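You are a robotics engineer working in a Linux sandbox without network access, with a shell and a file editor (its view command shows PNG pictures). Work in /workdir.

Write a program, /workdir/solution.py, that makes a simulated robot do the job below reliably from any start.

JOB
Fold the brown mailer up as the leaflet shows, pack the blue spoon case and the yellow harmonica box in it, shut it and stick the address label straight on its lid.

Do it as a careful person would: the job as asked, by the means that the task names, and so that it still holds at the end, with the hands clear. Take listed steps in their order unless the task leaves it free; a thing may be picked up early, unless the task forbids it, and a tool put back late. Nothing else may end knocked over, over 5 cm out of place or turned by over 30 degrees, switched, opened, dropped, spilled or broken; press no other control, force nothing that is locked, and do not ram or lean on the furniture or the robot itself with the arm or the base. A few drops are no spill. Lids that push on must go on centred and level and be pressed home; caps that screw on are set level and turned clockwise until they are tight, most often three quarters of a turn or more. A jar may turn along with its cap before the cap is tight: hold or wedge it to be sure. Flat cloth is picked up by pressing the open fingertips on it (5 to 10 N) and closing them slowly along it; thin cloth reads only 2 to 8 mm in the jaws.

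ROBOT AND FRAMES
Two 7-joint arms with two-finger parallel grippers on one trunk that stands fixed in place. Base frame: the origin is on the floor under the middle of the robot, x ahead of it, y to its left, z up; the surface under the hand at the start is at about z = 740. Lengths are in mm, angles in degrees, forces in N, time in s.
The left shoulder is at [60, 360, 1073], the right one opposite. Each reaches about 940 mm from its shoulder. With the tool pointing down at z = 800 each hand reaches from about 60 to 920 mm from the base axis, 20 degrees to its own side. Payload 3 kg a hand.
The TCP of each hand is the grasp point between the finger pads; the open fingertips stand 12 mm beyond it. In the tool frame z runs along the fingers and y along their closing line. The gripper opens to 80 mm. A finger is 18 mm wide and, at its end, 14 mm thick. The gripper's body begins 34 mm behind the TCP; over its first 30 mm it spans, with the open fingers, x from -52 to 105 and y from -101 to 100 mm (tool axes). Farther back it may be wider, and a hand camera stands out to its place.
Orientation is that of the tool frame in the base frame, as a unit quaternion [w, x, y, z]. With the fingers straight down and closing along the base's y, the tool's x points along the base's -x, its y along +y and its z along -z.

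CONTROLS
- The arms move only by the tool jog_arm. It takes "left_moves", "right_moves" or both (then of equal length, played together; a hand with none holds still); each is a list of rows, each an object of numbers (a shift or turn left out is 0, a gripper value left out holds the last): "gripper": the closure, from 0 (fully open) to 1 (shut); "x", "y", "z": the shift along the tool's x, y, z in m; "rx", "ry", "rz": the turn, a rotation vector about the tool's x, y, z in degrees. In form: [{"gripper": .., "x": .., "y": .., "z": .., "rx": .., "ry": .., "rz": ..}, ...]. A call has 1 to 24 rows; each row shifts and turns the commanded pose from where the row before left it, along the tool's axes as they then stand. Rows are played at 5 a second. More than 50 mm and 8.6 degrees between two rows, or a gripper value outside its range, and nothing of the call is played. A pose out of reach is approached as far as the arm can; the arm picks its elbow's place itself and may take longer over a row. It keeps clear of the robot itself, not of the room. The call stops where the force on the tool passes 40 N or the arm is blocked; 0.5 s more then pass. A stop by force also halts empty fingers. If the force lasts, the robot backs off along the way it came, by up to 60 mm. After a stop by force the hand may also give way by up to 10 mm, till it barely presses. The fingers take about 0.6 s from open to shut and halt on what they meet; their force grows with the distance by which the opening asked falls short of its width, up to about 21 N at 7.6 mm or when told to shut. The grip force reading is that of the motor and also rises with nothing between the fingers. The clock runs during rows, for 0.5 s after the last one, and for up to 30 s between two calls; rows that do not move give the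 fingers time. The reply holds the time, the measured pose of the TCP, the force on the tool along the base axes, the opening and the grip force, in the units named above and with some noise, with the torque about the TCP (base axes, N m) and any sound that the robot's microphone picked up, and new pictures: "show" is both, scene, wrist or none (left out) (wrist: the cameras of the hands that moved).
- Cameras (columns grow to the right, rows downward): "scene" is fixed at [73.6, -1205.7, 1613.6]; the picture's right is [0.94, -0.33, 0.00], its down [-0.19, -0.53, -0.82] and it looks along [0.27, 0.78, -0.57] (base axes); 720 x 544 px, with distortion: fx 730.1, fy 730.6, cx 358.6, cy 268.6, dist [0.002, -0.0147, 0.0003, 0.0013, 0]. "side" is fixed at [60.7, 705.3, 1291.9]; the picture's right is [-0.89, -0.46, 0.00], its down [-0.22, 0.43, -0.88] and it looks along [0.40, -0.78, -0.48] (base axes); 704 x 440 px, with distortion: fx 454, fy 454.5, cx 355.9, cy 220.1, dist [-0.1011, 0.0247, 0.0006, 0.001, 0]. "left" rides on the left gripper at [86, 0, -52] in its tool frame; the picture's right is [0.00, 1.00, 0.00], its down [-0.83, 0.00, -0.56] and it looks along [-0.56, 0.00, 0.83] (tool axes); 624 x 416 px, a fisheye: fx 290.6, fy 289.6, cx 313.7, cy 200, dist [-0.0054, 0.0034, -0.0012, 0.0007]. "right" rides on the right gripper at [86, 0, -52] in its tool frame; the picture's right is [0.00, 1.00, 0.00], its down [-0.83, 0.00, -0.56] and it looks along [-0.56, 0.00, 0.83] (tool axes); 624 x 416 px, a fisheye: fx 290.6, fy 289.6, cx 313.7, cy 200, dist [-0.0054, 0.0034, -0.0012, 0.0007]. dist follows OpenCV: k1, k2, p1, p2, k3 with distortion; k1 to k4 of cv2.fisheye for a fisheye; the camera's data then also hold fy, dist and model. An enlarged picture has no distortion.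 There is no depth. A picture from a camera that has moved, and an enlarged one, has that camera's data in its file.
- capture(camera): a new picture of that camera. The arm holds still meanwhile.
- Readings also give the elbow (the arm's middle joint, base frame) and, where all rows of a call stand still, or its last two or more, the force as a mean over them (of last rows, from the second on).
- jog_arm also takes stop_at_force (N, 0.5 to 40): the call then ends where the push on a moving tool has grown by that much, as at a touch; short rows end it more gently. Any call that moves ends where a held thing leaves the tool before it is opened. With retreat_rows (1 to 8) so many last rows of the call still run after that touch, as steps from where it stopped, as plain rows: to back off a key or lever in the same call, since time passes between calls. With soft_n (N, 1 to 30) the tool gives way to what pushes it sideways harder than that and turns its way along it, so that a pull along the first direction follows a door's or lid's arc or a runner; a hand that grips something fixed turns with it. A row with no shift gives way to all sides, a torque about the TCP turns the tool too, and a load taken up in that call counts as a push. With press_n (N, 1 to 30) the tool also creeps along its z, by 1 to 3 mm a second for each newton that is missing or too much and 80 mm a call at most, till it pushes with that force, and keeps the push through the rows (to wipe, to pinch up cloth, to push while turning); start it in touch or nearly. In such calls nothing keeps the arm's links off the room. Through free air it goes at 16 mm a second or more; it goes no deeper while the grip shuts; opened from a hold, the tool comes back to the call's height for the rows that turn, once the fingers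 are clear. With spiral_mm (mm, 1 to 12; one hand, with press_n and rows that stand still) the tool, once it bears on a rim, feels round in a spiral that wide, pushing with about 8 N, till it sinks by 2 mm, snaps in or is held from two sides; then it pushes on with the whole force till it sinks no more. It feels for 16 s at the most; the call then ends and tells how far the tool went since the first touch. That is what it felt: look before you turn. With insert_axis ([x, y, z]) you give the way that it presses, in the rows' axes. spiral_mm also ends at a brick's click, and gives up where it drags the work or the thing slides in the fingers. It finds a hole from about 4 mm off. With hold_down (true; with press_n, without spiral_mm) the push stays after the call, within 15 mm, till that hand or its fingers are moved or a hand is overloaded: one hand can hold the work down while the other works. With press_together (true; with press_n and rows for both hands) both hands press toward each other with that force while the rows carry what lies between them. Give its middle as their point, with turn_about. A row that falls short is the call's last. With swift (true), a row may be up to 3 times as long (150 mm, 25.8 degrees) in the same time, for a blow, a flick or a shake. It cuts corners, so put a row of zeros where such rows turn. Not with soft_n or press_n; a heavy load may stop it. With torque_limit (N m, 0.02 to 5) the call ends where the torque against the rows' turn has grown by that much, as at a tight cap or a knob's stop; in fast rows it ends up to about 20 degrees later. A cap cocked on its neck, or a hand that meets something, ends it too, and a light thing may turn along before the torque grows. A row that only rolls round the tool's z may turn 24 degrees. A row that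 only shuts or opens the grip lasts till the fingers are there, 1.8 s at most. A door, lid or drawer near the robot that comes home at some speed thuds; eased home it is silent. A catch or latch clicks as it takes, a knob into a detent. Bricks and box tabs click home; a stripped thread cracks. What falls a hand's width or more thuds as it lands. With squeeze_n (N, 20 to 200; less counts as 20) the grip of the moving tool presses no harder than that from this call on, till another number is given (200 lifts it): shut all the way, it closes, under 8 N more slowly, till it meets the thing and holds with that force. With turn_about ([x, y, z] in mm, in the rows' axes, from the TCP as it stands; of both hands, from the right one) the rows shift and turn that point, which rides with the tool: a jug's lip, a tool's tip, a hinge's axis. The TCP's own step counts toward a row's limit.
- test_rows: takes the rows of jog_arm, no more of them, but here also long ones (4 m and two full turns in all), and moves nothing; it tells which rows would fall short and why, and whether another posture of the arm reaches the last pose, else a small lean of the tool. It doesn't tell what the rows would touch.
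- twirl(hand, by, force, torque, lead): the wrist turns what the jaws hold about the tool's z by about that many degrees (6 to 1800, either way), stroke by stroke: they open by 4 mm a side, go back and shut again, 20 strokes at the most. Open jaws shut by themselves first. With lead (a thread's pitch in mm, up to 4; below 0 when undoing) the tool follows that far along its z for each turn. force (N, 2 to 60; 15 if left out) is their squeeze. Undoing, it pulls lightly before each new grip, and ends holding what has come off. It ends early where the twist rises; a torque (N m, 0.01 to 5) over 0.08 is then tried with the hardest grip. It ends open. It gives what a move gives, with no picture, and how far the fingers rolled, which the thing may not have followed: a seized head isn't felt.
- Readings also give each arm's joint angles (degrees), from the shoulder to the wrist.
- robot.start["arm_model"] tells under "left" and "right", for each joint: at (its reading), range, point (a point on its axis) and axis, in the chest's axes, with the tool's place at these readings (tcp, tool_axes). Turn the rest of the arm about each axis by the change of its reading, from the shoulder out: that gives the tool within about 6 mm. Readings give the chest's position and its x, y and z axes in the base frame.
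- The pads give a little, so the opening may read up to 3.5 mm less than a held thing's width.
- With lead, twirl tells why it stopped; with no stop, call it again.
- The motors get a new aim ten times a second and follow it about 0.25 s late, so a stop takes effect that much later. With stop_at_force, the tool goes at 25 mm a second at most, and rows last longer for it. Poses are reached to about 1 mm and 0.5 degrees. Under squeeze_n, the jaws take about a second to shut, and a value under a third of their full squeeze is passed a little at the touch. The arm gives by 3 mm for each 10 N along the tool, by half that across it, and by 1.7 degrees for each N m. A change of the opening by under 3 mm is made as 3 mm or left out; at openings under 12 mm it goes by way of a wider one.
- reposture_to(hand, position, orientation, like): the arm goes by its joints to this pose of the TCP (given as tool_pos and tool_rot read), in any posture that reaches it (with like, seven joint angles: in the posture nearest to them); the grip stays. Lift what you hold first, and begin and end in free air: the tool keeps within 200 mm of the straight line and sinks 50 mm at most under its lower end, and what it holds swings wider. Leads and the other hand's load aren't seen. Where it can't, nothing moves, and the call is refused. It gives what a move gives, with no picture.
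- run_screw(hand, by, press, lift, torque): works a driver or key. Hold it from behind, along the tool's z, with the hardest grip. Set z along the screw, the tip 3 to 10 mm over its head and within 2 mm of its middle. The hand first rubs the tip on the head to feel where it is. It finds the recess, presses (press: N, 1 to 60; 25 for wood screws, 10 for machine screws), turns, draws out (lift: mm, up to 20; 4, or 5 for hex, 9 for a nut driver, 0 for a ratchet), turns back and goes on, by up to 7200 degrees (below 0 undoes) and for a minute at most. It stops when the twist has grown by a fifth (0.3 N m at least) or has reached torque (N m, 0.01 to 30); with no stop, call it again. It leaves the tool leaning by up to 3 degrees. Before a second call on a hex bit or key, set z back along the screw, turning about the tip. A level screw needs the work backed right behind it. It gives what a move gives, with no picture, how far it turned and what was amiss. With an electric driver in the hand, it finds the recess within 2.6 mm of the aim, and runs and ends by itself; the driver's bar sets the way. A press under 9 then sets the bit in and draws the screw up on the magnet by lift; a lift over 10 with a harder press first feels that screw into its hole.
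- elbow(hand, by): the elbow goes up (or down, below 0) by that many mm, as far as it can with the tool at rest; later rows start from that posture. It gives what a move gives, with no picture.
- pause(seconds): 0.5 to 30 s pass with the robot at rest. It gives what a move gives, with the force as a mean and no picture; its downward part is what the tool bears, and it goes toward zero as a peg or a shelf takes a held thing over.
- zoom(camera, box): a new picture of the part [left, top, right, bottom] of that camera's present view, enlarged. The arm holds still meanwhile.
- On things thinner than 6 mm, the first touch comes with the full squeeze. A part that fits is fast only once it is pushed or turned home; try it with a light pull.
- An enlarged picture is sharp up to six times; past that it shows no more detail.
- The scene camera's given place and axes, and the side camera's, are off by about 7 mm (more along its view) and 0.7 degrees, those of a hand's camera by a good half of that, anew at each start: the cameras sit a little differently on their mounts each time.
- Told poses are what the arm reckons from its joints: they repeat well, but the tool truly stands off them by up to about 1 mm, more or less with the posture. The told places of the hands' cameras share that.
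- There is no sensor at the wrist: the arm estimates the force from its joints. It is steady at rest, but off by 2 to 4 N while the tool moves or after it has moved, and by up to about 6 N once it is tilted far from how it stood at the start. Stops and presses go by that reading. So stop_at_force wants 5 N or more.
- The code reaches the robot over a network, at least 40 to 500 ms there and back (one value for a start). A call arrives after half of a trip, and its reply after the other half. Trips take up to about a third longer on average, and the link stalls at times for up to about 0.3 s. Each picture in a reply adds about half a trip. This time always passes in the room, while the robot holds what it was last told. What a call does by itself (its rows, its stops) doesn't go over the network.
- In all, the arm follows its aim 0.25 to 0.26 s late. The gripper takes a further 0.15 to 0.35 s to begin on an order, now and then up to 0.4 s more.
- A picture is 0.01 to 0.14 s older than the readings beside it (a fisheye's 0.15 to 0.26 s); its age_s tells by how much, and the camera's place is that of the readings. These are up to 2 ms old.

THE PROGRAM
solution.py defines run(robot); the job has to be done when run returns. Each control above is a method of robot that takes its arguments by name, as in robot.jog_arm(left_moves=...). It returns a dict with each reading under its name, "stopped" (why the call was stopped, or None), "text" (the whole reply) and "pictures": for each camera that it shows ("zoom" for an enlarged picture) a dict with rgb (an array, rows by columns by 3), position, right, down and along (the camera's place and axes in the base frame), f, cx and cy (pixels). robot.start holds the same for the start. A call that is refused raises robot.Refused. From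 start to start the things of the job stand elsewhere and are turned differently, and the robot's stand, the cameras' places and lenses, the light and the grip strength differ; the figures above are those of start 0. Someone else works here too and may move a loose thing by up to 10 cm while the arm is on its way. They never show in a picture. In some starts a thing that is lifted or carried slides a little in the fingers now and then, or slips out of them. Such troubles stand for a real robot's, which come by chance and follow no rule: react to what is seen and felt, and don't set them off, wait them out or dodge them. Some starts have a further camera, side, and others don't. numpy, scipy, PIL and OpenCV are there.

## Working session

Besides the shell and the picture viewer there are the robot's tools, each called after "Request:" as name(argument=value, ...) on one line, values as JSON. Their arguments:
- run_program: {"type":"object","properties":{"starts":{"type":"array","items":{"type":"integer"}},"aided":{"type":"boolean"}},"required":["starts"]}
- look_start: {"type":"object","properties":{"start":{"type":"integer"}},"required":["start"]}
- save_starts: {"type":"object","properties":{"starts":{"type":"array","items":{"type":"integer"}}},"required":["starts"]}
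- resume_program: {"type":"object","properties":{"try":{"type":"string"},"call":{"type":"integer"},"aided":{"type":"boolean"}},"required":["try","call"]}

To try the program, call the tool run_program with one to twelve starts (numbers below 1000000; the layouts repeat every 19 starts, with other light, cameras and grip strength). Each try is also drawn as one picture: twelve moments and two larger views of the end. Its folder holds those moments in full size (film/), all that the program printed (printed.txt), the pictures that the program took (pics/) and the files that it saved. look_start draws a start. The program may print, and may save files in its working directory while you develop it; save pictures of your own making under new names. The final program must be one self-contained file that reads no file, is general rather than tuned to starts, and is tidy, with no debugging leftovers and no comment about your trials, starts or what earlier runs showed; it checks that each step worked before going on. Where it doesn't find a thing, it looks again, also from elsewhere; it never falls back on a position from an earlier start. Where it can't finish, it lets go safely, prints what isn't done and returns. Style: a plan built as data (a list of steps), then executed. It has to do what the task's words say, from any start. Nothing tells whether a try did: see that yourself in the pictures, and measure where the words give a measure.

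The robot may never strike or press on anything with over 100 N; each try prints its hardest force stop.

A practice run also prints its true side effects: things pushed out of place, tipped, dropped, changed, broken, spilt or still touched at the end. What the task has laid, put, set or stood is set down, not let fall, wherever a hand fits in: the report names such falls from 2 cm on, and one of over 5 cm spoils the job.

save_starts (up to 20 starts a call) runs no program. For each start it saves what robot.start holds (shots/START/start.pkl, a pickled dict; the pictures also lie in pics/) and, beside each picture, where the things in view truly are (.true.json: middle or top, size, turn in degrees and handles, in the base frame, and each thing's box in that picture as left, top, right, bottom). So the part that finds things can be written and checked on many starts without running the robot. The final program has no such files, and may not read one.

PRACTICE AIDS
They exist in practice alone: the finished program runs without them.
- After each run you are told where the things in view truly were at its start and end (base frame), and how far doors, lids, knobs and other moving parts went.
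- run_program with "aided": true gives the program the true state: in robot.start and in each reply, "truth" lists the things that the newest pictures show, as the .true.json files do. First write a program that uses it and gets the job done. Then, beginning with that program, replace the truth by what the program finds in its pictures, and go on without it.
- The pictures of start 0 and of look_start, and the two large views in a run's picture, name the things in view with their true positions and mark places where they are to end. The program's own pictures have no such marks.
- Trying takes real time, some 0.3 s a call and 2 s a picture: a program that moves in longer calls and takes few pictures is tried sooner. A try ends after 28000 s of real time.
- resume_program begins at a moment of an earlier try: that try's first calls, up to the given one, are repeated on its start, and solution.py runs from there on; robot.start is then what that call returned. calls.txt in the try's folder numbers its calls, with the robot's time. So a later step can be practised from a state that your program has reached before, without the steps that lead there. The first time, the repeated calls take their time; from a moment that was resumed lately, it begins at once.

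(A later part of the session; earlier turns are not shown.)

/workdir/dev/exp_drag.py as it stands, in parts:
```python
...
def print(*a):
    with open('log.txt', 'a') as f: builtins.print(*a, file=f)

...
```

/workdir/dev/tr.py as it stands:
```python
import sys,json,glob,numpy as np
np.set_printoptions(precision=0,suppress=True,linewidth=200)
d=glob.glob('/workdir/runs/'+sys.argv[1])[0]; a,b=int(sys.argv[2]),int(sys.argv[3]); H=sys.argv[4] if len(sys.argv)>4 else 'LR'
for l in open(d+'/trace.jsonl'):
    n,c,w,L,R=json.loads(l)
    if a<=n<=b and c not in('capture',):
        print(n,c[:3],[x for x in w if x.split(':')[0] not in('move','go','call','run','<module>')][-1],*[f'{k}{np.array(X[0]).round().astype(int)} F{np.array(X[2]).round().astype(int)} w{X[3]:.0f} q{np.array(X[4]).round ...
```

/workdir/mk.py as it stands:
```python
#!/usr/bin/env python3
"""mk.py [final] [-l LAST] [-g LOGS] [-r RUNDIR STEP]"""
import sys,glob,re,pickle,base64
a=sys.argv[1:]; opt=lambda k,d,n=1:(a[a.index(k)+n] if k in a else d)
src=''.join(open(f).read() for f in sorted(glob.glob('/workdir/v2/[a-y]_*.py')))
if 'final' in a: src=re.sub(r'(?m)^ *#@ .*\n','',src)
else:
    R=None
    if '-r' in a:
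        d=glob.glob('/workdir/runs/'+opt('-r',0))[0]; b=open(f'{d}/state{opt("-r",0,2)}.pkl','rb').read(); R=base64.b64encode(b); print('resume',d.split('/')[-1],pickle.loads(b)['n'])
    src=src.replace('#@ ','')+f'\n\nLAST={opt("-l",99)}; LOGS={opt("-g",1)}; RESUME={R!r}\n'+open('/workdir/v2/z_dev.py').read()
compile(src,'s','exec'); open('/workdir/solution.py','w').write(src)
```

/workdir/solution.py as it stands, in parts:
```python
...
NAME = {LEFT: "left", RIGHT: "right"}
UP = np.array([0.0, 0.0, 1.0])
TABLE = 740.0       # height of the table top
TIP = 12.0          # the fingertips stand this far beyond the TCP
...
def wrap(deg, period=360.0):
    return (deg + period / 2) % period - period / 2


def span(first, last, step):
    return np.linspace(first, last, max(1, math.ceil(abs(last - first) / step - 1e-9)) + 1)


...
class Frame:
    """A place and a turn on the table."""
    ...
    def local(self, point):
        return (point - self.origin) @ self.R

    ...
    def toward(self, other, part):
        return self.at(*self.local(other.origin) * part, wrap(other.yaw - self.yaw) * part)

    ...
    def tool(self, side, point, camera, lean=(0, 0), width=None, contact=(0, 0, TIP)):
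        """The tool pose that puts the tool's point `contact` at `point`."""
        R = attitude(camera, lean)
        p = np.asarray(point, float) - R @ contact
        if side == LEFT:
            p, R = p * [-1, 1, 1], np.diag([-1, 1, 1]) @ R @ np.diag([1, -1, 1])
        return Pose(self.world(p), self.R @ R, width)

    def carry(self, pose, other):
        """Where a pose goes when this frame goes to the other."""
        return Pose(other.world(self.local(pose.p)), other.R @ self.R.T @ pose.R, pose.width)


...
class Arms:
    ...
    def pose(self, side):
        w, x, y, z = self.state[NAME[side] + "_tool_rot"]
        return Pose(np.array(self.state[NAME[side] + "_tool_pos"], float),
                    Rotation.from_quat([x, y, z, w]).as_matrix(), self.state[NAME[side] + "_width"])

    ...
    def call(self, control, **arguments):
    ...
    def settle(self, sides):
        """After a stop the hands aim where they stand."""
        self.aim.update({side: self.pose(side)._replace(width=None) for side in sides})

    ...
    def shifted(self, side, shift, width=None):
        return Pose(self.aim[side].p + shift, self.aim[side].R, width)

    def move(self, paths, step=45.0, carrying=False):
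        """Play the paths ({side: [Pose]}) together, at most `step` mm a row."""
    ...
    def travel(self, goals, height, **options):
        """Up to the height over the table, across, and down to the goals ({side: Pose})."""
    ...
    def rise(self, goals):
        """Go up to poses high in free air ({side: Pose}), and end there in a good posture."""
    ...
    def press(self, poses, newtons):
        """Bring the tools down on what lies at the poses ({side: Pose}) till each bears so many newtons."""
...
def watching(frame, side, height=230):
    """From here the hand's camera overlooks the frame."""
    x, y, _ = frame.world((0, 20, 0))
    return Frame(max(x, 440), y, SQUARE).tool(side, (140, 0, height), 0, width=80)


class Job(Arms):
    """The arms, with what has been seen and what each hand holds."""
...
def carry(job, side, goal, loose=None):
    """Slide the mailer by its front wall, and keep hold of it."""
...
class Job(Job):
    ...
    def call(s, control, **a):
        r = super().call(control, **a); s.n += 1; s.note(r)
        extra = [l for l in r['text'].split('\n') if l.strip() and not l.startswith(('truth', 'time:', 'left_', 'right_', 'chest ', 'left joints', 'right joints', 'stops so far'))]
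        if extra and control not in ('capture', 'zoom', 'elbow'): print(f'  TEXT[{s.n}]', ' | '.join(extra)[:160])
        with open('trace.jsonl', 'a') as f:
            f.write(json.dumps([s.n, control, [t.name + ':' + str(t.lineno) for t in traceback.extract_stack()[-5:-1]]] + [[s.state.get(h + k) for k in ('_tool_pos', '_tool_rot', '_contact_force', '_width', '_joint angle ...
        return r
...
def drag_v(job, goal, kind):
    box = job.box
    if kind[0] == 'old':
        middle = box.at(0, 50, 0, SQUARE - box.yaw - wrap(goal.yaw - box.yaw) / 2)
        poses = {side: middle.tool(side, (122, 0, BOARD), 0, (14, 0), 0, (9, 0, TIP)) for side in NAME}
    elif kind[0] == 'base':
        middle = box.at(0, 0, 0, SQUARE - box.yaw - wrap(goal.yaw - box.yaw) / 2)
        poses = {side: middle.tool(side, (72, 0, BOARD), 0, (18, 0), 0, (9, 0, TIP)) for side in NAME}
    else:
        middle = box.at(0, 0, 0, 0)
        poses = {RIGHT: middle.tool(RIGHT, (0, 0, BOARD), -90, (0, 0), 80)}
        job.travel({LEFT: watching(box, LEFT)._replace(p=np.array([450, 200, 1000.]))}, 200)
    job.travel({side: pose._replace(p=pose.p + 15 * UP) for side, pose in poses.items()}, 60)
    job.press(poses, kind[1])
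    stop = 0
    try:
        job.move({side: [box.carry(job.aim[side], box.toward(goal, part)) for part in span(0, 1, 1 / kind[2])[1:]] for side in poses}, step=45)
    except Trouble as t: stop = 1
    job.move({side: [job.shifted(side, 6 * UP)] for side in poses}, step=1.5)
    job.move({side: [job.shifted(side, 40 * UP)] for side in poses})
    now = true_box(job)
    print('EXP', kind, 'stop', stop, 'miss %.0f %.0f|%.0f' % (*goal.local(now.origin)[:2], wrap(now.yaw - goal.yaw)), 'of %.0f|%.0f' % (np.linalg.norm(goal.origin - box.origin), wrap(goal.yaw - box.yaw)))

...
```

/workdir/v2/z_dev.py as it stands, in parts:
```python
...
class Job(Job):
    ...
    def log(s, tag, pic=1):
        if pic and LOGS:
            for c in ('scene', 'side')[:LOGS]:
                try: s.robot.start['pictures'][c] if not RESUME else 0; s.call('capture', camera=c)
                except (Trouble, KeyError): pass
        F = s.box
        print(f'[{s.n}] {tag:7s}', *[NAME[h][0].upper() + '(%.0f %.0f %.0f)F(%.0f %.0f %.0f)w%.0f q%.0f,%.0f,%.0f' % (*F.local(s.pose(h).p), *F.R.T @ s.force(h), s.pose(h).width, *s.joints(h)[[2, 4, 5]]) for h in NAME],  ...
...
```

Request:
run_program(starts=[40,44,46,47,48], aided=true)

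```text
start 40: the program ran to its end; ended at 333 s after 210 calls; force stops 14, the hardest at 40 N; side effects: none; picture: runs/087_start40/film.png
truly, at the start (base frame, mm): brown mailer middle [379.0, -101.0, 741.0], turned -88.0 degrees; blue spoon case middle [537.0, 272.0, 756.0], turned 67.0 degrees; brown mailer inside top [383.0, -101.0, 743.0], turned -88.0 degrees; yellow harmonica box middle [458.0, 311.0, 757.0], turned 60.0 degrees; address label middle [393.0, -478.0, 815.0], turned -58.0 degrees; label feeder middle [423.0, -459.0, 777.0], turned -58.0 degrees; brown mailer right lid wing middle [570.0, -208.0, 741.0], turned to 0.0 degrees (shut 90.0, open 0.0); brown mailer right back ear middle [476.0, -226.0, 741.0], turned to 0.0 degrees (shut 90.0, open 0.0); brown mailer right inner wall middle [386.0, -299.0, 741.0], turned to 0.0 degrees (shut 90.0, open 0.0); brown mailer right wall top middle [385.0, -267.0, 741.0], turned to 0.0 degrees (shut 90.0, open 0.0); brown mailer right outer wall middle [384.0, -234.0, 741.0], turned to 0.0 degrees (shut 90.0, open 0.0); sold tray middle [497.0, 292.0, 745.0], turned 64.0 degrees; brown mailer lid middle [564.0, -94.0, 741.0], turned to 0.0 degrees (shut 90.0, open 0.0); brown mailer tuck flap middle [653.0, -91.0, 741.0], turned to -0.0 degrees (shut 90.0, open 0.0); brown mailer back wall middle [473.0, -98.0, 741.0], turned to -0.0 degrees (shut 90.0, open 0.0); brown mailer left back ear middle [467.0, 31.0, 741.0], turned to 0.0 degrees (shut 90.0, open 0.0)
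truly, at the end (base frame, mm): brown mailer middle [382.0, -103.0, 741.0], turned -100.0 degrees; blue spoon case middle [537.0, 272.0, 756.0], turned 67.0 degrees; brown mailer inside top [385.0, -104.0, 743.0], turned -100.0 degrees; yellow harmonica box middle [458.0, 311.0, 757.0], turned 60.0 degrees; address label middle [393.0, -478.0, 815.0], turned -58.0 degrees; brown mailer left outer wall middle [406.0, 28.0, 742.0], turned to 0.1 degrees (shut 90.0, open 0.0); brown mailer right outer wall middle [357.0, -234.0, 742.0], turned to 0.0 degrees (shut 90.0, open 0.0); brown mailer left wall top middle [412.0, 60.0, 742.0], turned to 0.1 degrees (shut 90.0, open 0.0); brown mailer left front ear middle [314.0, 40.0, 742.0], turned to 0.1 degrees (shut 90.0, open 0.0); brown mailer right wall top middle [351.0, -266.0, 742.0], turned to 0.5 degrees (shut 90.0, open 0.0); brown mailer right back ear middle [449.0, -246.0, 742.0], turned to 0.2 degrees (shut 90.0, open 0.0); brown mailer back wall middle [474.0, -120.0, 741.0], turned to -0.0 degrees (shut 90.0, open 0.0); brown mailer front wall middle [290.0, -86.0, 742.0], turned to 0.2 degrees (shut 90.0, open 0.0); brown mailer left back ear middle [496.0, 7.0, 742.0], turned to 0.4 degrees (shut 90.0, open 0.0); brown mailer right front ear middle [268.0, -213.0, 742.0], turned to 0.1 degrees (shut 90.0, open 0.0); brown mailer left inner wall middle [418.0, 92.0, 742.0], turned to -0.0 degrees (shut 90.0, open 0.0)
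truly, parts that move: brown mailer right lid wing turns from 90 (shut) to 0 (open) degrees: 0 at the start, 0 to 0.1 on the way, 0.1 at the end; brown mailer right back ear turns from 90 (shut) to 0 (open) degrees: 0 at the start, 0 to 0.2 on the way, 0.2 at the end; brown mailer right inner wall turns from 90 (shut) to 0 (open) degrees: 0 at the start, 0 to 0 on the way, -0 at the end; brown mailer right wall top turns from 90 (shut) to 0 (open) degrees: 0 at the start, 0 to 0.6 on the way, 0.5 at the end; brown mailer right outer wall turns from 90 (shut) to 0 (open) degrees: 0 at the start, 0 to 0.3 on the way, 0 at the end; brown mailer lid turns from 90 (shut) to 0 (open) degrees: 0 at the start, -0.1 to 0 on the way, -0 at the end; brown mailer tuck flap turns from 90 (shut) to 0 (open) degrees: -0 at the start, -0 to -0 on the way, -0 at the end; brown mailer back wall turns from 90 (shut) to 0 (open) degrees: -0 at the start, -0 to -0 on the way, -0 at the end

start 44: the program ran to its end; ended at 305 s after 219 calls; force stops 13, the hardest at 44 N; side effects: none; picture: runs/087_start44/film.png
truly, at the start (base frame, mm): brown mailer middle [393.0, -62.0, 741.0], turned -81.0 degrees; blue spoon case middle [615.0, 371.0, 756.0], turned 49.0 degrees; brown mailer inside top [397.0, -61.0, 743.0], turned -81.0 degrees; yellow harmonica box middle [552.0, 432.0, 757.0], turned 42.0 degrees; address label middle [463.0, -417.0, 815.0], turned -91.0 degrees; brown mailer right back ear middle [505.0, -174.0, 741.0], turned to 0.0 degrees (shut 90.0, open 0.0); brown mailer right lid wing middle [596.0, -143.0, 741.0], turned to 0.0 degrees (shut 90.0, open 0.0); brown mailer back wall middle [485.0, -47.0, 741.0], turned to -0.0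 degrees (shut 90.0, open 0.0); brown mailer lid middle [576.0, -31.0, 741.0], turned to 0.0 degrees (shut 90.0, open 0.0); brown mailer right outer wall middle [415.0, -193.0, 741.0], turned to 0.0 degrees (shut 90.0, open 0.0); brown mailer right wall top middle [420.0, -226.0, 741.0], turned to 0.0 degrees (shut 90.0, open 0.0); brown mailer right inner wall middle [425.0, -257.0, 741.0], turned to 0.0 degrees (shut 90.0, open 0.0); brown mailer tuck flap middle [663.0, -17.0, 741.0], turned to -0.0 degrees (shut 90.0, open 0.0); sold tray middle [584.0, 402.0, 745.0], turned 46.0 degrees; brown mailer left inner wall middle [360.0, 133.0, 741.0], turned to 0.0 degrees (shut 90.0, open 0.0); brown mailer right front ear middle [323.0, -204.0, 741.0], turned to 0.0 degrees (shut 90.0, open 0.0)
truly, at the end (base frame, mm): brown mailer middle [397.0, -70.0, 741.0], turned -99.0 degrees; blue spoon case middle [615.0, 371.0, 756.0], turned 49.0 degrees; brown mailer inside top [400.0, -71.0, 743.0], turned -99.0 degrees; yellow harmonica box middle [552.0, 432.0, 757.0], turned 42.0 degrees; address label middle [463.0, -417.0, 815.0], turned -91.0 degrees; brown mailer right outer wall middle [376.0, -202.0, 742.0], turned to 0.0 degrees (shut 90.0, open 0.0); brown mailer left outer wall middle [417.0, 61.0, 742.0], turned to 0.1 degrees (shut 90.0, open 0.0); brown mailer right wall top middle [371.0, -234.0, 742.0], turned to 0.3 degrees (shut 90.0, open 0.0); brown mailer left wall top middle [422.0, 94.0, 742.0], turned to 0.2 degrees (shut 90.0, open 0.0); brown mailer front wall middle [304.0, -56.0, 742.0], turned to 0.3 degrees (shut 90.0, open 0.0); brown mailer left front ear middle [325.0, 71.0, 742.0], turned to 0.3 degrees (shut 90.0, open 0.0); brown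 mailer right back ear middle [468.0, -212.0, 742.0], turned to 0.3 degrees (shut 90.0, open 0.0); brown mailer back wall middle [489.0, -85.0, 741.0], turned to -0.0 degrees (shut 90.0, open 0.0); brown mailer right front ear middle [286.0, -183.0, 742.0], turned to 0.1 degrees (shut 90.0, open 0.0); brown mailer left back ear middle [508.0, 42.0, 742.0], turned to 0.3 degrees (shut 90.0, open 0.0); brown mailer right inner wall middle [366.0, -266.0, 742.0], turned to -0.0 degrees (shut 90.0, open 0.0)
truly, parts that move: brown mailer right back ear turns from 90 (shut) to 0 (open) degrees: 0 at the start, 0 to 0.3 on the way, 0.3 at the end; brown mailer right lid wing turns from 90 (shut) to 0 (open) degrees: 0 at the start, 0 to 0.1 on the way, 0.1 at the end; brown mailer back wall turns from 90 (shut) to 0 (open) degrees: -0 at the start, -0 to 0.1 on the way, -0 at the end; brown mailer lid turns from 90 (shut) to 0 (open) degrees: 0 at the start, 0 to 0 on the way, 0 at the end; brown mailer right outer wall turns from 90 (shut) to 0 (open) degrees: 0 at the start, 0 to 0.1 on the way, 0 at the end; brown mailer right wall top turns from 90 (shut) to 0 (open) degrees: 0 at the start, 0 to 0.4 on the way, 0.3 at the end; brown mailer right inner wall turns from 90 (shut) to 0 (open) degrees: 0 at the start, 0 to 0 on the way, -0 at the end; brown mailer tuck flap turns from 90 (shut) to 0 (open) degrees: -0 at the start, -0 to -0 on the way, -0 at the end

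start 46: the program ran to its end; ended at 318 s after 207 calls; force stops 12, the hardest at 40 N; side effects: none; picture: runs/087_start46/film.png
truly, at the start (base frame, mm): brown mailer middle [449.0, -86.0, 741.0], turned -109.0 degrees; blue spoon case middle [463.0, 241.0, 756.0], turned 94.0 degrees; brown mailer inside top [453.0, -87.0, 743.0], turned -109.0 degrees; yellow harmonica box middle [375.0, 239.0, 757.0], turned 87.0 degrees; address label middle [442.0, -494.0, 815.0], turned -74.0 degrees; brown mailer left inner wall middle [514.0, 101.0, 741.0], turned to 0.0 degrees (shut 90.0, open 0.0); brown mailer left back ear middle [578.0, 5.0, 741.0], turned to 0.0 degrees (shut 90.0, open 0.0); brown mailer left wall top middle [503.0, 71.0, 741.0], turned to 0.0 degrees (shut 90.0, open 0.0); brown mailer left outer wall middle [493.0, 40.0, 741.0], turned to 0.0 degrees (shut 90.0, open 0.0); brown mailer left lid wing middle [663.0, -40.0, 741.0], turned to 0.0 degrees (shut 90.0, open 0.0); brown mailer right lid wing middle [588.0, -255.0, 741.0], turned to 0.0 degrees (shut 90.0, open 0.0); brown mailer right back ear middle [494.0, -237.0, 741.0], turned to 0.0 degrees (shut 90.0, open 0.0); sold tray middle [419.0, 240.0, 745.0], turned 91.0 degrees; brown mailer lid middle [624.0, -147.0, 741.0], turned to 0.0 degrees (shut 90.0, open 0.0); brown mailer tuck flap middle [707.0, -176.0, 741.0], turned to -0.0 degrees (shut 90.0, open 0.0); brown mailer left front ear middle [404.0, 66.0, 741.0], turned to -0.0 degrees (shut 90.0, open 0.0)
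truly, at the end (base frame, mm): brown mailer middle [451.0, -96.0, 741.0], turned -100.0 degrees; blue spoon case middle [463.0, 241.0, 756.0], turned 94.0 degrees; brown mailer inside top [454.0, -96.0, 743.0], turned -100.0 degrees; yellow harmonica box middle [375.0, 239.0, 757.0], turned 87.0 degrees; address label middle [442.0, -494.0, 815.0], turned -74.0 degrees; brown mailer right outer wall middle [427.0, -226.0, 742.0], turned to 0.0 degrees (shut 90.0, open 0.0); brown mailer left outer wall middle [474.0, 35.0, 742.0], turned to 0.1 degrees (shut 90.0, open 0.0); brown mailer right wall top middle [421.0, -259.0, 742.0], turned to 0.4 degrees (shut 90.0, open 0.0); brown mailer right back ear middle [518.0, -238.0, 742.0], turned to 0.1 degrees (shut 90.0, open 0.0); brown mailer left wall top middle [480.0, 68.0, 742.0], turned to 0.1 degrees (shut 90.0, open 0.0); brown mailer left front ear middle [383.0, 47.0, 742.0], turned to 0.0 degrees (shut 90.0, open 0.0); brown mailer front wall middle [359.0, -79.0, 742.0], turned to 0.2 degrees (shut 90.0, open 0.0); brown mailer back wall middle [543.0, -112.0, 741.0], turned to -0.0 degrees (shut 90.0, open 0.0); brown mailer right front ear middle [337.0, -206.0, 742.0], turned to 0.0 degrees (shut 90.0, open 0.0); brown mailer left back ear middle [564.0, 14.0, 742.0], turned to 0.2 degrees (shut 90.0, open 0.0); brown mailer right inner wall middle [415.0, -291.0, 742.0], turned to -0.0 degrees (shut 90.0, open 0.0)
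truly, parts that move: brown mailer left inner wall turns from 90 (shut) to 0 (open) degrees: 0 at the start, 0 to 0 on the way, -0 at the end; brown mailer left back ear turns from 90 (shut) to 0 (open) degrees: 0 at the start, 0 to 0.2 on the way, 0.2 at the end; brown mailer left wall top turns from 90 (shut) to 0 (open) degrees: 0 at the start, 0 to 0.2 on the way, 0.1 at the end; brown mailer left outer wall turns from 90 (shut) to 0 (open) degrees: 0 at the start, 0 to 0.1 on the way, 0.1 at the end; brown mailer left lid wing turns from 90 (shut) to 0 (open) degrees: 0 at the start, 0 to 0.1 on the way, 0.1 at the end; brown mailer right lid wing turns from 90 (shut) to 0 (open) degrees: 0 at the start, 0 to 0.1 on the way, 0.1 at the end; brown mailer right back ear turns from 90 (shut) to 0 (open) degrees: 0 at the start, 0 to 0.1 on the way, 0.1 at the end; brown mailer lid turns from 90 (shut) to 0 (open) degrees: 0 at the start, 0 to 0 on the way, 0 at the end

start 47: the program ran to its end; ended at 263 s after 210 calls; force stops 12, the hardest at 40 N; side effects: none; picture: runs/087_start47/film.png
truly, at the start (base frame, mm): brown mailer middle [426.0, -93.0, 741.0], turned -113.0 degrees; blue spoon case middle [438.0, 250.0, 756.0], turned 121.0 degrees; brown mailer inside top [430.0, -95.0, 743.0], turned -113.0 degrees; yellow harmonica box middle [360.0, 209.0, 757.0], turned 114.0 degrees; address label middle [398.0, -475.0, 815.0], turned -59.0 degrees; brown mailer left inner wall middle [504.0, 89.0, 741.0], turned to 0.0 degrees (shut 90.0, open 0.0); brown mailer left wall top middle [491.0, 59.0, 741.0], turned to 0.0 degrees (shut 90.0, open 0.0); brown mailer left outer wall middle [478.0, 29.0, 741.0], turned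 to 0.0 degrees (shut 90.0, open 0.0); brown mailer left back ear middle [561.0, -11.0, 741.0], turned to 0.0 degrees (shut 90.0, open 0.0); brown mailer left front ear middle [391.0, 61.0, 741.0], turned to -0.0 degrees (shut 90.0, open 0.0); sold tray middle [399.0, 230.0, 745.0], turned 118.0 degrees; brown mailer left lid wing middle [643.0, -62.0, 741.0], turned to 0.0 degrees (shut 90.0, open 0.0); brown mailer right lid wing middle [554.0, -271.0, 741.0], turned to 0.0 degrees (shut 90.0, open 0.0); brown mailer right back ear middle [461.0, -248.0, 741.0], turned to 0.0 degrees (shut 90.0, open 0.0); brown mailer lid middle [597.0, -166.0, 741.0], turned to 0.0 degrees (shut 90.0, open 0.0); brown mailer back wall middle [512.0, -130.0, 741.0], turned to -0.0 degrees (shut 90.0, open 0.0)
truly, at the end (base frame, mm): brown mailer middle [431.0, -88.0, 741.0], turned -99.0 degrees; blue spoon case middle [437.0, 251.0, 756.0], turned 120.0 degrees; brown mailer inside top [435.0, -88.0, 743.0], turned -99.0 degrees; yellow harmonica box middle [359.0, 210.0, 757.0], turned 113.0 degrees; address label middle [398.0, -475.0, 815.0], turned -59.0 degrees; brown mailer left outer wall middle [451.0, 44.0, 742.0], turned to 0.0 degrees (shut 90.0, open 0.0); brown mailer right outer wall middle [410.0, -219.0, 742.0], turned to 0.1 degrees (shut 90.0, open 0.0); brown mailer left wall top middle [456.0, 76.0, 742.0], turned to 0.2 degrees (shut 90.0, open 0.0); brown mailer right wall top middle [405.0, -251.0, 742.0], turned to 0.3 degrees (shut 90.0, open 0.0); brown mailer left front ear middle [359.0, 54.0, 742.0], turned to 0.0 degrees (shut 90.0, open 0.0); brown mailer right back ear middle [502.0, -229.0, 742.0], turned to 0.2 degrees (shut 90.0, open 0.0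); brown mailer back wall middle [523.0, -102.0, 741.0], turned to -0.0 degrees (shut 90.0, open 0.0); brown mailer front wall middle [339.0, -73.0, 742.0], turned to 0.2 degrees (shut 90.0, open 0.0); brown mailer left back ear middle [542.0, 25.0, 742.0], turned to 0.2 degrees (shut 90.0, open 0.0); brown mailer right front ear middle [320.0, -200.0, 742.0], turned to 0.0 degrees (shut 90.0, open 0.0); brown mailer left inner wall middle [461.0, 108.0, 742.0], turned to 0.0 degrees (shut 90.0, open 0.0)
truly, parts that move: brown mailer left inner wall turns from 90 (shut) to 0 (open) degrees: 0 at the start, 0 to 0 on the way, 0 at the end; brown mailer left wall top turns from 90 (shut) to 0 (open) degrees: 0 at the start, 0 to 0.2 on the way, 0.2 at the end; brown mailer left outer wall turns from 90 (shut) to 0 (open) degrees: 0 at the start, 0 to 0.2 on the way, 0 at the end; brown mailer left back ear turns from 90 (shut) to 0 (open) degrees: 0 at the start, 0 to 0.2 on the way, 0.2 at the end; brown mailer left front ear turns from 90 (shut) to 0 (open) degrees: -0 at the start, -0 to -0 on the way, 0 at the end; brown mailer left lid wing turns from 90 (shut) to 0 (open) degrees: 0 at the start, 0 to 0.2 on the way, 0.2 at the end; brown mailer right lid wing turns from 90 (shut) to 0 (open) degrees: 0 at the start, 0 to 0.1 on the way, 0.1 at the end; brown mailer right back ear turns from 90 (shut) to 0 (open) degrees: 0 at the start, 0 to 0.2 on the way, 0.2 at the end

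start 48: the program ran to its end; ended at 356 s after 214 calls; force stops 13, the hardest at 40 N; side effects: none; picture: runs/087_start48/film.png
truly, at the start (base frame, mm): brown mailer middle [423.0, 22.0, 741.0], turned -108.0 degrees; blue spoon case middle [384.0, 392.0, 756.0], turned -146.0 degrees; brown mailer inside top [426.0, 20.0, 743.0], turned -108.0 degrees; yellow harmonica box middle [429.0, 317.0, 757.0], turned -153.0 degrees; address label middle [398.0, -409.0, 815.0], turned -118.0 degrees; brown mailer right lid wing middle [566.0, -144.0, 741.0], turned to 0.0 degrees (shut 90.0, open 0.0); brown mailer left inner wall middle [484.0, 210.0, 741.0], turned to 0.0 degrees (shut 90.0, open 0.0); brown mailer lid middle [599.0, -35.0, 741.0], turned to 0.0 degrees (shut 90.0, open 0.0); brown mailer left wall top middle [474.0, 179.0, 741.0], turned to 0.0 degrees (shut 90.0, open 0.0); brown mailer tuck flap middle [683.0, -63.0, 741.0], turned to -0.0 degrees (shut 90.0, open 0.0); brown mailer right back ear middle [471.0, -129.0, 741.0], turned to 0.0 degrees (shut 90.0, open 0.0); brown mailer left back ear middle [550.0, 115.0, 741.0], turned to 0.0 degrees (shut 90.0, open 0.0); brown mailer back wall middle [512.0, -7.0, 741.0], turned to -0.0 degrees (shut 90.0, open 0.0); sold tray middle [406.0, 354.0, 745.0], turned -149.0 degrees; brown mailer left outer wall middle [463.0, 148.0, 741.0], turned to 0.0 degrees (shut 90.0, open 0.0); brown mailer left lid wing middle [636.0, 72.0, 741.0], turned to 0.0 degrees (shut 90.0, open 0.0)
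truly, at the end (base frame, mm): brown mailer middle [429.0, 29.0, 741.0], turned -99.0 degrees; blue spoon case middle [378.0, 412.0, 756.0], turned -152.0 degrees; brown mailer inside top [433.0, 29.0, 743.0], turned -99.0 degrees; yellow harmonica box middle [416.0, 333.0, 757.0], turned -159.0 degrees; address label middle [398.0, -409.0, 815.0], turned -118.0 degrees; brown mailer left outer wall middle [449.0, 161.0, 742.0], turned to 0.0 degrees (shut 90.0, open 0.0); brown mailer right outer wall middle [409.0, -102.0, 742.0], turned to 0.1 degrees (shut 90.0, open 0.0); brown mailer left wall top middle [454.0, 193.0, 742.0], turned to 0.5 degrees (shut 90.0, open 0.0); brown mailer left front ear middle [357.0, 170.0, 742.0], turned to 0.2 degrees (shut 90.0, open 0.0); brown mailer right wall top middle [404.0, -135.0, 742.0], turned to 0.3 degrees (shut 90.0, open 0.0); brown mailer right back ear middle [500.0, -112.0, 742.0], turned to 0.2 degrees (shut 90.0, open 0.0); brown mailer front wall middle [337.0, 44.0, 742.0], turned to 0.2 degrees (shut 90.0, open 0.0); brown mailer back wall middle [521.0, 15.0, 741.0], turned to 0.0 degrees (shut 90.0, open 0.0); brown mailer right front ear middle [318.0, -84.0, 742.0], turned to 0.0 degrees (shut 90.0, open 0.0); brown mailer left back ear middle [540.0, 142.0, 742.0], turned to 0.3 degrees (shut 90.0, open 0.0); brown mailer left inner wall middle [459.0, 225.0, 742.0], turned to 0.2 degrees (shut 90.0, open 0.0)
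truly, parts that move: brown mailer right lid wing turns from 90 (shut) to 0 (open) degrees: 0 at the start, 0 to 0.1 on the way, 0.1 at the end; brown mailer left inner wall turns from 90 (shut) to 0 (open) degrees: 0 at the start, 0 to 0.2 on the way, 0.2 at the end; brown mailer lid turns from 90 (shut) to 0 (open) degrees: 0 at the start, 0 to 0 on the way, 0 at the end; brown mailer left wall top turns from 90 (shut) to 0 (open) degrees: 0 at the start, 0 to 0.5 on the way, 0.5 at the end; brown mailer tuck flap turns from 90 (shut) to 0 (open) degrees: -0 at the start, -0 to -0 on the way, 0 at the end; brown mailer right back ear turns from 90 (shut) to 0 (open) degrees: 0 at the start, 0 to 0.2 on the way, 0.2 at the end; brown mailer left back ear turns from 90 (shut) to 0 (open) degrees: 0 at the start, 0 to 0.3 on the way, 0.3 at the end; brown mailer back wall turns from 90 (shut) to 0 (open) degrees: -0 at the start, -0 to -0 on the way, 0 at the end
```

```bash
cd /workdir; python3 - <<'E'
import glob,re,collections
D=collections.OrderedDict()
for f in sorted(glob.glob('runs/087*/log.txt')):
    for l in open(f):
        if l.startswith('EXP'):
            m=re.match(r'EXP (\(.*?\)) (.*)',l); t=m.group(2)
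            mm=re.match(r'stop (\d) miss (.*) of (.*)',t)
            D.setdefault(m.group(1),[]).append((('S ' if mm.group(1)=='1' else '')+mm.group(2)) if mm else 'T')
for k,v in D.items(): print(k,sum(x[0] in 'ST' for x in v),'of',len(v),'::',' ; '.join(v))
E
grep -h TEXT runs/087*/log.txt | cut -d' ' -f4-9 | sort | uniq -c | sort -rn | head -20
```

```text
('base', 5, 10) 11 of 15 :: S -16 -21|-10 ; 5 4|10 ; S 2 -22|-13 ; S -14 -19|-3 ; S 7 5|17 ; S 1 -18|-6 ; S -16 -21|-31 ; 5 2|-5 ; S 0 -24|-28 ; S -15 -19|-34 ; 5 2|-7 ; S -1 -22|-29 ; S -16 -22|-30 ; 7 0|-5 ; S 0 -27|-29
('old', 5, 10) 4 of 15 :: -0 2|2 ; S -8 -21|-16 ; 3 3|2 ; 1 5|5 ; S -6 -18|-14 ; 3 3|2 ; -2 -0|-1 ; -4 -7|-8 ; 3 5|3 ; -5 1|-2 ; S -10 -19|-23 ; 3 3|1 ; -3 0|-1 ; S -8 -15|-15 ; 5 5|3
('base', 5, 4) 12 of 15 :: S -1 -23|-22 ; -6 1|1 ; S -10 -20|-22 ; S -1 -22|-22 ; -8 0|2 ; S -13 -20|-22 ; S -1 -20|-20 ; S -18 0|3 ; S -17 -15|-19 ; S -2 -23|-23 ; -7 1|1 ; S -12 -19|-22 ; S 1 -15|-20 ; S -14 5|4 ; S -16 -14|-20
('old', 5, 4) 4 of 15 :: 3 2|0 ; S -6 -21|-21 ; -3 0|1 ; 3 2|1 ; S -5 -23|-21 ; -4 0|1 ; 3 3|1 ; S -5 -20|-18 ; -2 1|1 ; 2 1|0 ; S -4 -24|-22 ; -2 1|1 ; 3 3|1 ; -3 -12|-14 ; -3 3|3
('one', 8, 10) 5 of 15 :: -7 -17|-22 ; S 20 11|2 ; S 17 -21|-22 ; -4 -11|-22 ; 10 8|2 ; 6 -9|-21 ; -4 -14|-21 ; 14 7|2 ; S 9 -19|-21 ; S -6 -18|-22 ; 14 7|1 ; 7 -17|-22 ; -4 -13|-19 ; 12 10|4 ; S 8 -16|-19
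('one', 8, 4) 8 of 15 :: -3 3|2 ; S -6 -19|-22 ; S 20 9|2 ; -12 6|3 ; S -11 -9|-20 ; S 11 15|4 ; -7 3|3 ; S -10 -18|-21 ; 11 5|2 ; -12 5|2 ; S -10 -10|-20 ; 8 10|3 ; -11 4|4 ; S -13 -15|-19 ; S 11 10|5
('base', 3, 4) 10 of 15 :: S 12 -18|-21 ; -4 4|2 ; S -7 -18|-21 ; S 9 -14|-19 ; -7 7|4 ; S -8 -15|-20 ; S 5 -23|-22 ; -7 3|2 ; S -8 -20|-21 ; S 4 -17|-20 ; -6 4|3 ; S -8 -18|-20 ; S 8 -18|-19 ; -8 4|4 ; S -10 -17|-20
('base', 8, 4) 10 of 15 :: 4 4|2 ; S 1 -22|-22 ; S -10 1|2 ; S 6 7|3 ; S 1 -19|-20 ; -5 3|3 ; S 7 6|2 ; S 3 -21|-21 ; -2 2|2 ; 6 5|3 ; S 2 -21|-21 ; S -18 1|3 ; 3 4|3 ; S -1 -20|-20 ; S -20 2|3
     19 stopped in row 2 (right hand):
     17 stopped in row 3 (right hand):
     12 stopped in row 4 (right hand):
      3 stopped in row 8 (right hand):
      3 stopped in row 5 (right hand):
      3 stopped in row 2 (left hand):
      2 stopped in row 7 (right hand):
      2 stopped in row 4 (left hand):
      1 stopped in row 9 (right hand):
      1 stopped in row 9 (left hand):
      1 stopped in row 10 (right hand):
```

```bash
cd /workdir; for s in 40 46; do grep -h '^EXP' runs/087_start$s/log.txt | cut -c5-; echo; done; grep -n "" runs/087_start46/trace.jsonl | wc -l; python3 dev/tr.py 087_start46 1 22
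```

```text
('base', 5, 10) stop 1 miss -16 -21|-10 of 28|10
('base', 5, 10) stop 0 miss 5 4|10 of 14|-14
('base', 5, 10) stop 1 miss 2 -22|-13 of 23|14
('old', 5, 10) stop 0 miss -0 2|2 of 19|-11
('old', 5, 10) stop 1 miss -8 -21|-16 of 23|22
('old', 5, 10) stop 0 miss 3 3|2 of 21|-8
('base', 5, 4) stop 1 miss -1 -23|-22 of 23|22
('base', 5, 4) stop 0 miss -6 1|1 of 21|-2
('base', 5, 4) stop 1 miss -10 -20|-22 of 24|23
('old', 5, 4) stop 0 miss 3 2|0 of 19|-2
('old', 5, 4) stop 1 miss -6 -21|-21 of 24|24
('old', 5, 4) stop 0 miss -3 0|1 of 26|-3
('one', 8, 10) stop 0 miss -7 -17|-22 of 24|23
('one', 8, 10) stop 1 miss 20 11|2 of 23|-2
('one', 8, 10) stop 1 miss 17 -21|-22 of 28|22
('one', 8, 4) stop 0 miss -3 3|2 of 9|-2
('one', 8, 4) stop 1 miss -6 -19|-22 of 21|22
('one', 8, 4) stop 1 miss 20 9|2 of 24|-2
('base', 3, 4) stop 1 miss 12 -18|-21 of 30|22
('base', 3, 4) stop 0 miss -4 4|2 of 14|-3
('base', 3, 4) stop 1 miss -7 -18|-21 of 20|22
('base', 8, 4) stop 0 miss 4 4|2 of 23|-3
('base', 8, 4) stop 1 miss 1 -22|-22 of 23|22
('base', 8, 4) stop 1 miss -10 1|2 of 20|-2

('base', 5, 10) stop 1 miss -16 -21|-31 of 28|31
('base', 5, 10) stop 0 miss 5 2|-5 of 14|7
('base', 5, 10) stop 1 miss 0 -24|-28 of 25|29
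('old', 5, 10) stop 0 miss -2 -0|-1 of 20|4
('old', 5, 10) stop 0 miss -4 -7|-8 of 25|25
('old', 5, 10) stop 0 miss 3 5|3 of 29|-16
('base', 5, 4) stop 1 miss -1 -20|-20 of 21|21
('base', 5, 4) stop 1 miss -18 0|3 of 23|-4
('base', 5, 4) stop 1 miss -17 -15|-19 of 28|21
('old', 5, 4) stop 0 miss 3 3|1 of 13|-5
('old', 5, 4) stop 1 miss -5 -20|-18 of 23|23
('old', 5, 4) stop 0 miss -2 1|1 of 26|-6
('one', 8, 10) stop 0 miss -4 -14|-21 of 24|23
('one', 8, 10) stop 0 miss 14 7|2 of 26|-3
('one', 8, 10) stop 1 miss 9 -19|-21 of 26|22
('one', 8, 4) stop 0 miss -7 3|3 of 14|-3
('one', 8, 4) stop 1 miss -10 -18|-21 of 22|21
('one', 8, 4) stop 0 miss 11 5|2 of 20|-3
('base', 3, 4) stop 1 miss 5 -23|-22 of 25|22
('base', 3, 4) stop 0 miss -7 3|2 of 16|-2
('base', 3, 4) stop 1 miss -8 -20|-21 of 22|22
('base', 8, 4) stop 1 miss 7 6|2 of 21|-3
('base', 8, 4) stop 1 miss 3 -21|-21 of 22|22
('base', 8, 4) stop 0 miss -2 2|2 of 19|-3

207
1 jog travel:255 L[470 100 982] F[-1 0 -1] w80 q[14 -4 18 137 2 46 -59] R[470 -180 982] F[0 -2 0] w80 q[16 -10 8 144 2 46 -68]
2 rep untwist:173 L[470 100 982] F[1 1 0] w80 q[2 -4 30 137 3 46 -60] R[470 -180 982] F[0 -1 0] w80 q[16 -10 8 144 2 46 -68]
3 rep untwist:173 L[470 100 982] F[1 -1 0] w80 q[2 -4 30 137 3 46 -60] R[470 -180 982] F[0 0 0] w80 q[6 -10 18 144 5 46 -70]
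5 jog travel:255 L[466 -20 771] F[0 -1 0] w0 q[7 38 31 128 -5 13 -69] R[430 -152 772] F[0 2 1] w0 q[-10 28 42 149 57 -7 -105]
6 jog press:276 L[467 -20 760] F[-1 -2 0] w0 q[8 39 30 128 -5 12 -69] R[430 -152 761] F[1 1 0] w0 q[-11 32 43 149 56 -9 -106]
7 jog press:280 L[466 -20 757] F[-3 3 5] w0 q[8 39 29 128 -5 12 -69] R[430 -152 758] F[0 0 5] w0 q[-12 32 43 148 56 -10 -106]
8 jog drag_v:1471 L[466 -22 757] F[-1 2 0] w0 q[10 39 29 128 -4 11 -67] R[435 -153 758] F[0 0 2] w0 q[-9 31 40 148 54 -7 -107]
9 jog drag_v:1473 L[467 -21 763] F[1 0 0] w0 q[9 38 29 128 -4 11 -67] R[435 -153 764] F[1 0 -1] w0 q[-9 29 40 148 54 -6 -106]
10 jog drag_v:1474 L[467 -21 803] F[-1 0 -2] w0 q[6 33 33 130 -3 15 -67] R[435 -154 804] F[0 1 -1] w0 q[-6 18 37 151 53 3 -101]
12 jog travel:255 L[454 -20 772] F[-1 0 -2] w0 q[12 35 28 132 -2 7 -59] R[446 -154 772] F[0 0 1] w0 q[-6 26 34 148 46 3 -107]
13 jog press:276 L[454 -20 761] F[0 0 1] w0 q[12 37 27 132 -2 6 -58] R[446 -154 761] F[2 0 1] w0 q[-6 28 34 147 45 1 -108]
14 jog press:280 L[454 -20 757] F[0 2 5] w0 q[13 37 26 131 -2 5 -58] R[446 -154 758] F[0 1 6] w0 q[-6 29 34 147 45 0 -108]
15 jog drag_v:1471 L[446 -6 757] F[2 -2 5] w0 q[14 36 25 135 1 0 -54] R[453 -141 757] F[-3 -2 8] w0 q[-1 28 29 145 40 5 -108]
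16 jog drag_v:1473 L[446 -6 761] F[0 1 1] w0 q[14 35 26 136 1 1 -54] R[454 -140 761] F[0 0 -1] w0 q[-1 28 30 145 40 5 -108]
17 jog drag_v:1474 L[446 -6 801] F[0 1 0] w0 q[10 29 30 138 2 5 -53] R[453 -141 801] F[1 1 0] w0 q[-1 19 30 147 39 11 -105]
19 jog travel:255 L[467 -14 771] F[-1 -1 -1] w0 q[5 38 32 129 -6 13 -68] R[434 -143 772] F[-1 1 2] w0 q[-7 28 40 148 58 -5 -106]
20 jog press:276 L[468 -14 760] F[-1 1 1] w0 q[6 39 31 128 -7 12 -68] R[433 -143 760] F[-1 1 2] w0 q[-8 31 41 147 58 -8 -107]
21 jog press:280 L[468 -13 757] F[-1 1 4] w0 q[6 40 30 128 -7 11 -68] R[433 -144 757] F[-1 2 8] w0 q[-9 32 42 147 57 -8 -108]
22 jog press:280 L[468 -13 757] F[-2 1 7] w0 q[6 40 30 128 -7 11 -68] R[433 -144 757] F[-1 2 8] w0 q[-9 32 42 147 57 -8 -108]
```

```bash
cd /workdir; cat > dev/exp_drag.py <<'E'

def true_box(job):
    job.call('capture', camera='scene'); m = job.truth['brown mailer']
    job.box = Frame(*m['centre'][:2], m['yaw']); return job.box

def drag_v(job, goal, kind):
    box = job.box
    def notch(side, out, z): return box.tool(side, (139 + out, 137.5, z), 0, width=0)
    job.travel({side: notch(side, 6, 15) for side in NAME}, 60)
    job.press({side: notch(side, 6, 0) for side in NAME}, 4)
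    table = {side: job.pose(side).p[2] - TABLE - TIP for side in NAME}
    zs = lambda: '(%.1f %.1f)' % tuple(job.pose(side).p[2] - TABLE - TIP - table[side] for side in NAME)
    job.move({side: [notch(side, 6, table[side] + kind[0]), notch(side, 0, table[side] + kind[0])] for side in NAME}, step=3)
    o = 'table %.1f %.1f ' % tuple(table.values()) + zs()
    stop = 0
    held = dict(job.aim)
    try:
        for a in (0, .5):
            job.move({side: [box.carry(held[side], box.toward(goal, part)) for part in span(a, a + .5, .125)[1:]] for side in NAME}, step=kind[1])
            o += zs()
    except Trouble as t: stop = 1
    job.move({side: [job.shifted(side, 10 * UP), job.shifted(side, 40 * UP)] for side in NAME})
    now = true_box(job)
    print('EXP', kind, 'stop', stop, 'miss %.0f %.0f|%.0f' % (*goal.local(now.origin)[:2], wrap(now.yaw - goal.yaw)), 'of %.0f|%.0f' % (np.linalg.norm(goal.origin - box.origin), wrap(goal.yaw - box.yaw)), o)

def print(*a):
    with open('log.txt', 'a') as f: builtins.print(*a, file=f)

def run(robot):
    job = Job(robot); job.rise({s: watching(Frame(450, -40, -90), s) for s in NAME})
    box = true_box(job); k = 0
    for kind in [(1.3, 8), (0.8, 8), (1.8, 8), (1.3, 16)]:
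        for _ in range(3):
            k += 1
            goal = Frame(min(box.origin[0], 450) + 45 * (k % 2), max(box.origin[1], -90) + 25 * (k // 2 % 2) - 12, -90 + (12 if k % 2 else -12))
            try: drag_v(job, goal, kind)
            except Trouble as t: print('EXP', kind, 'trouble', t); job.settle(NAME)
E
./mk.py; cat dev/exp_drag.py >> solution.py
```

```text
(no output)
```

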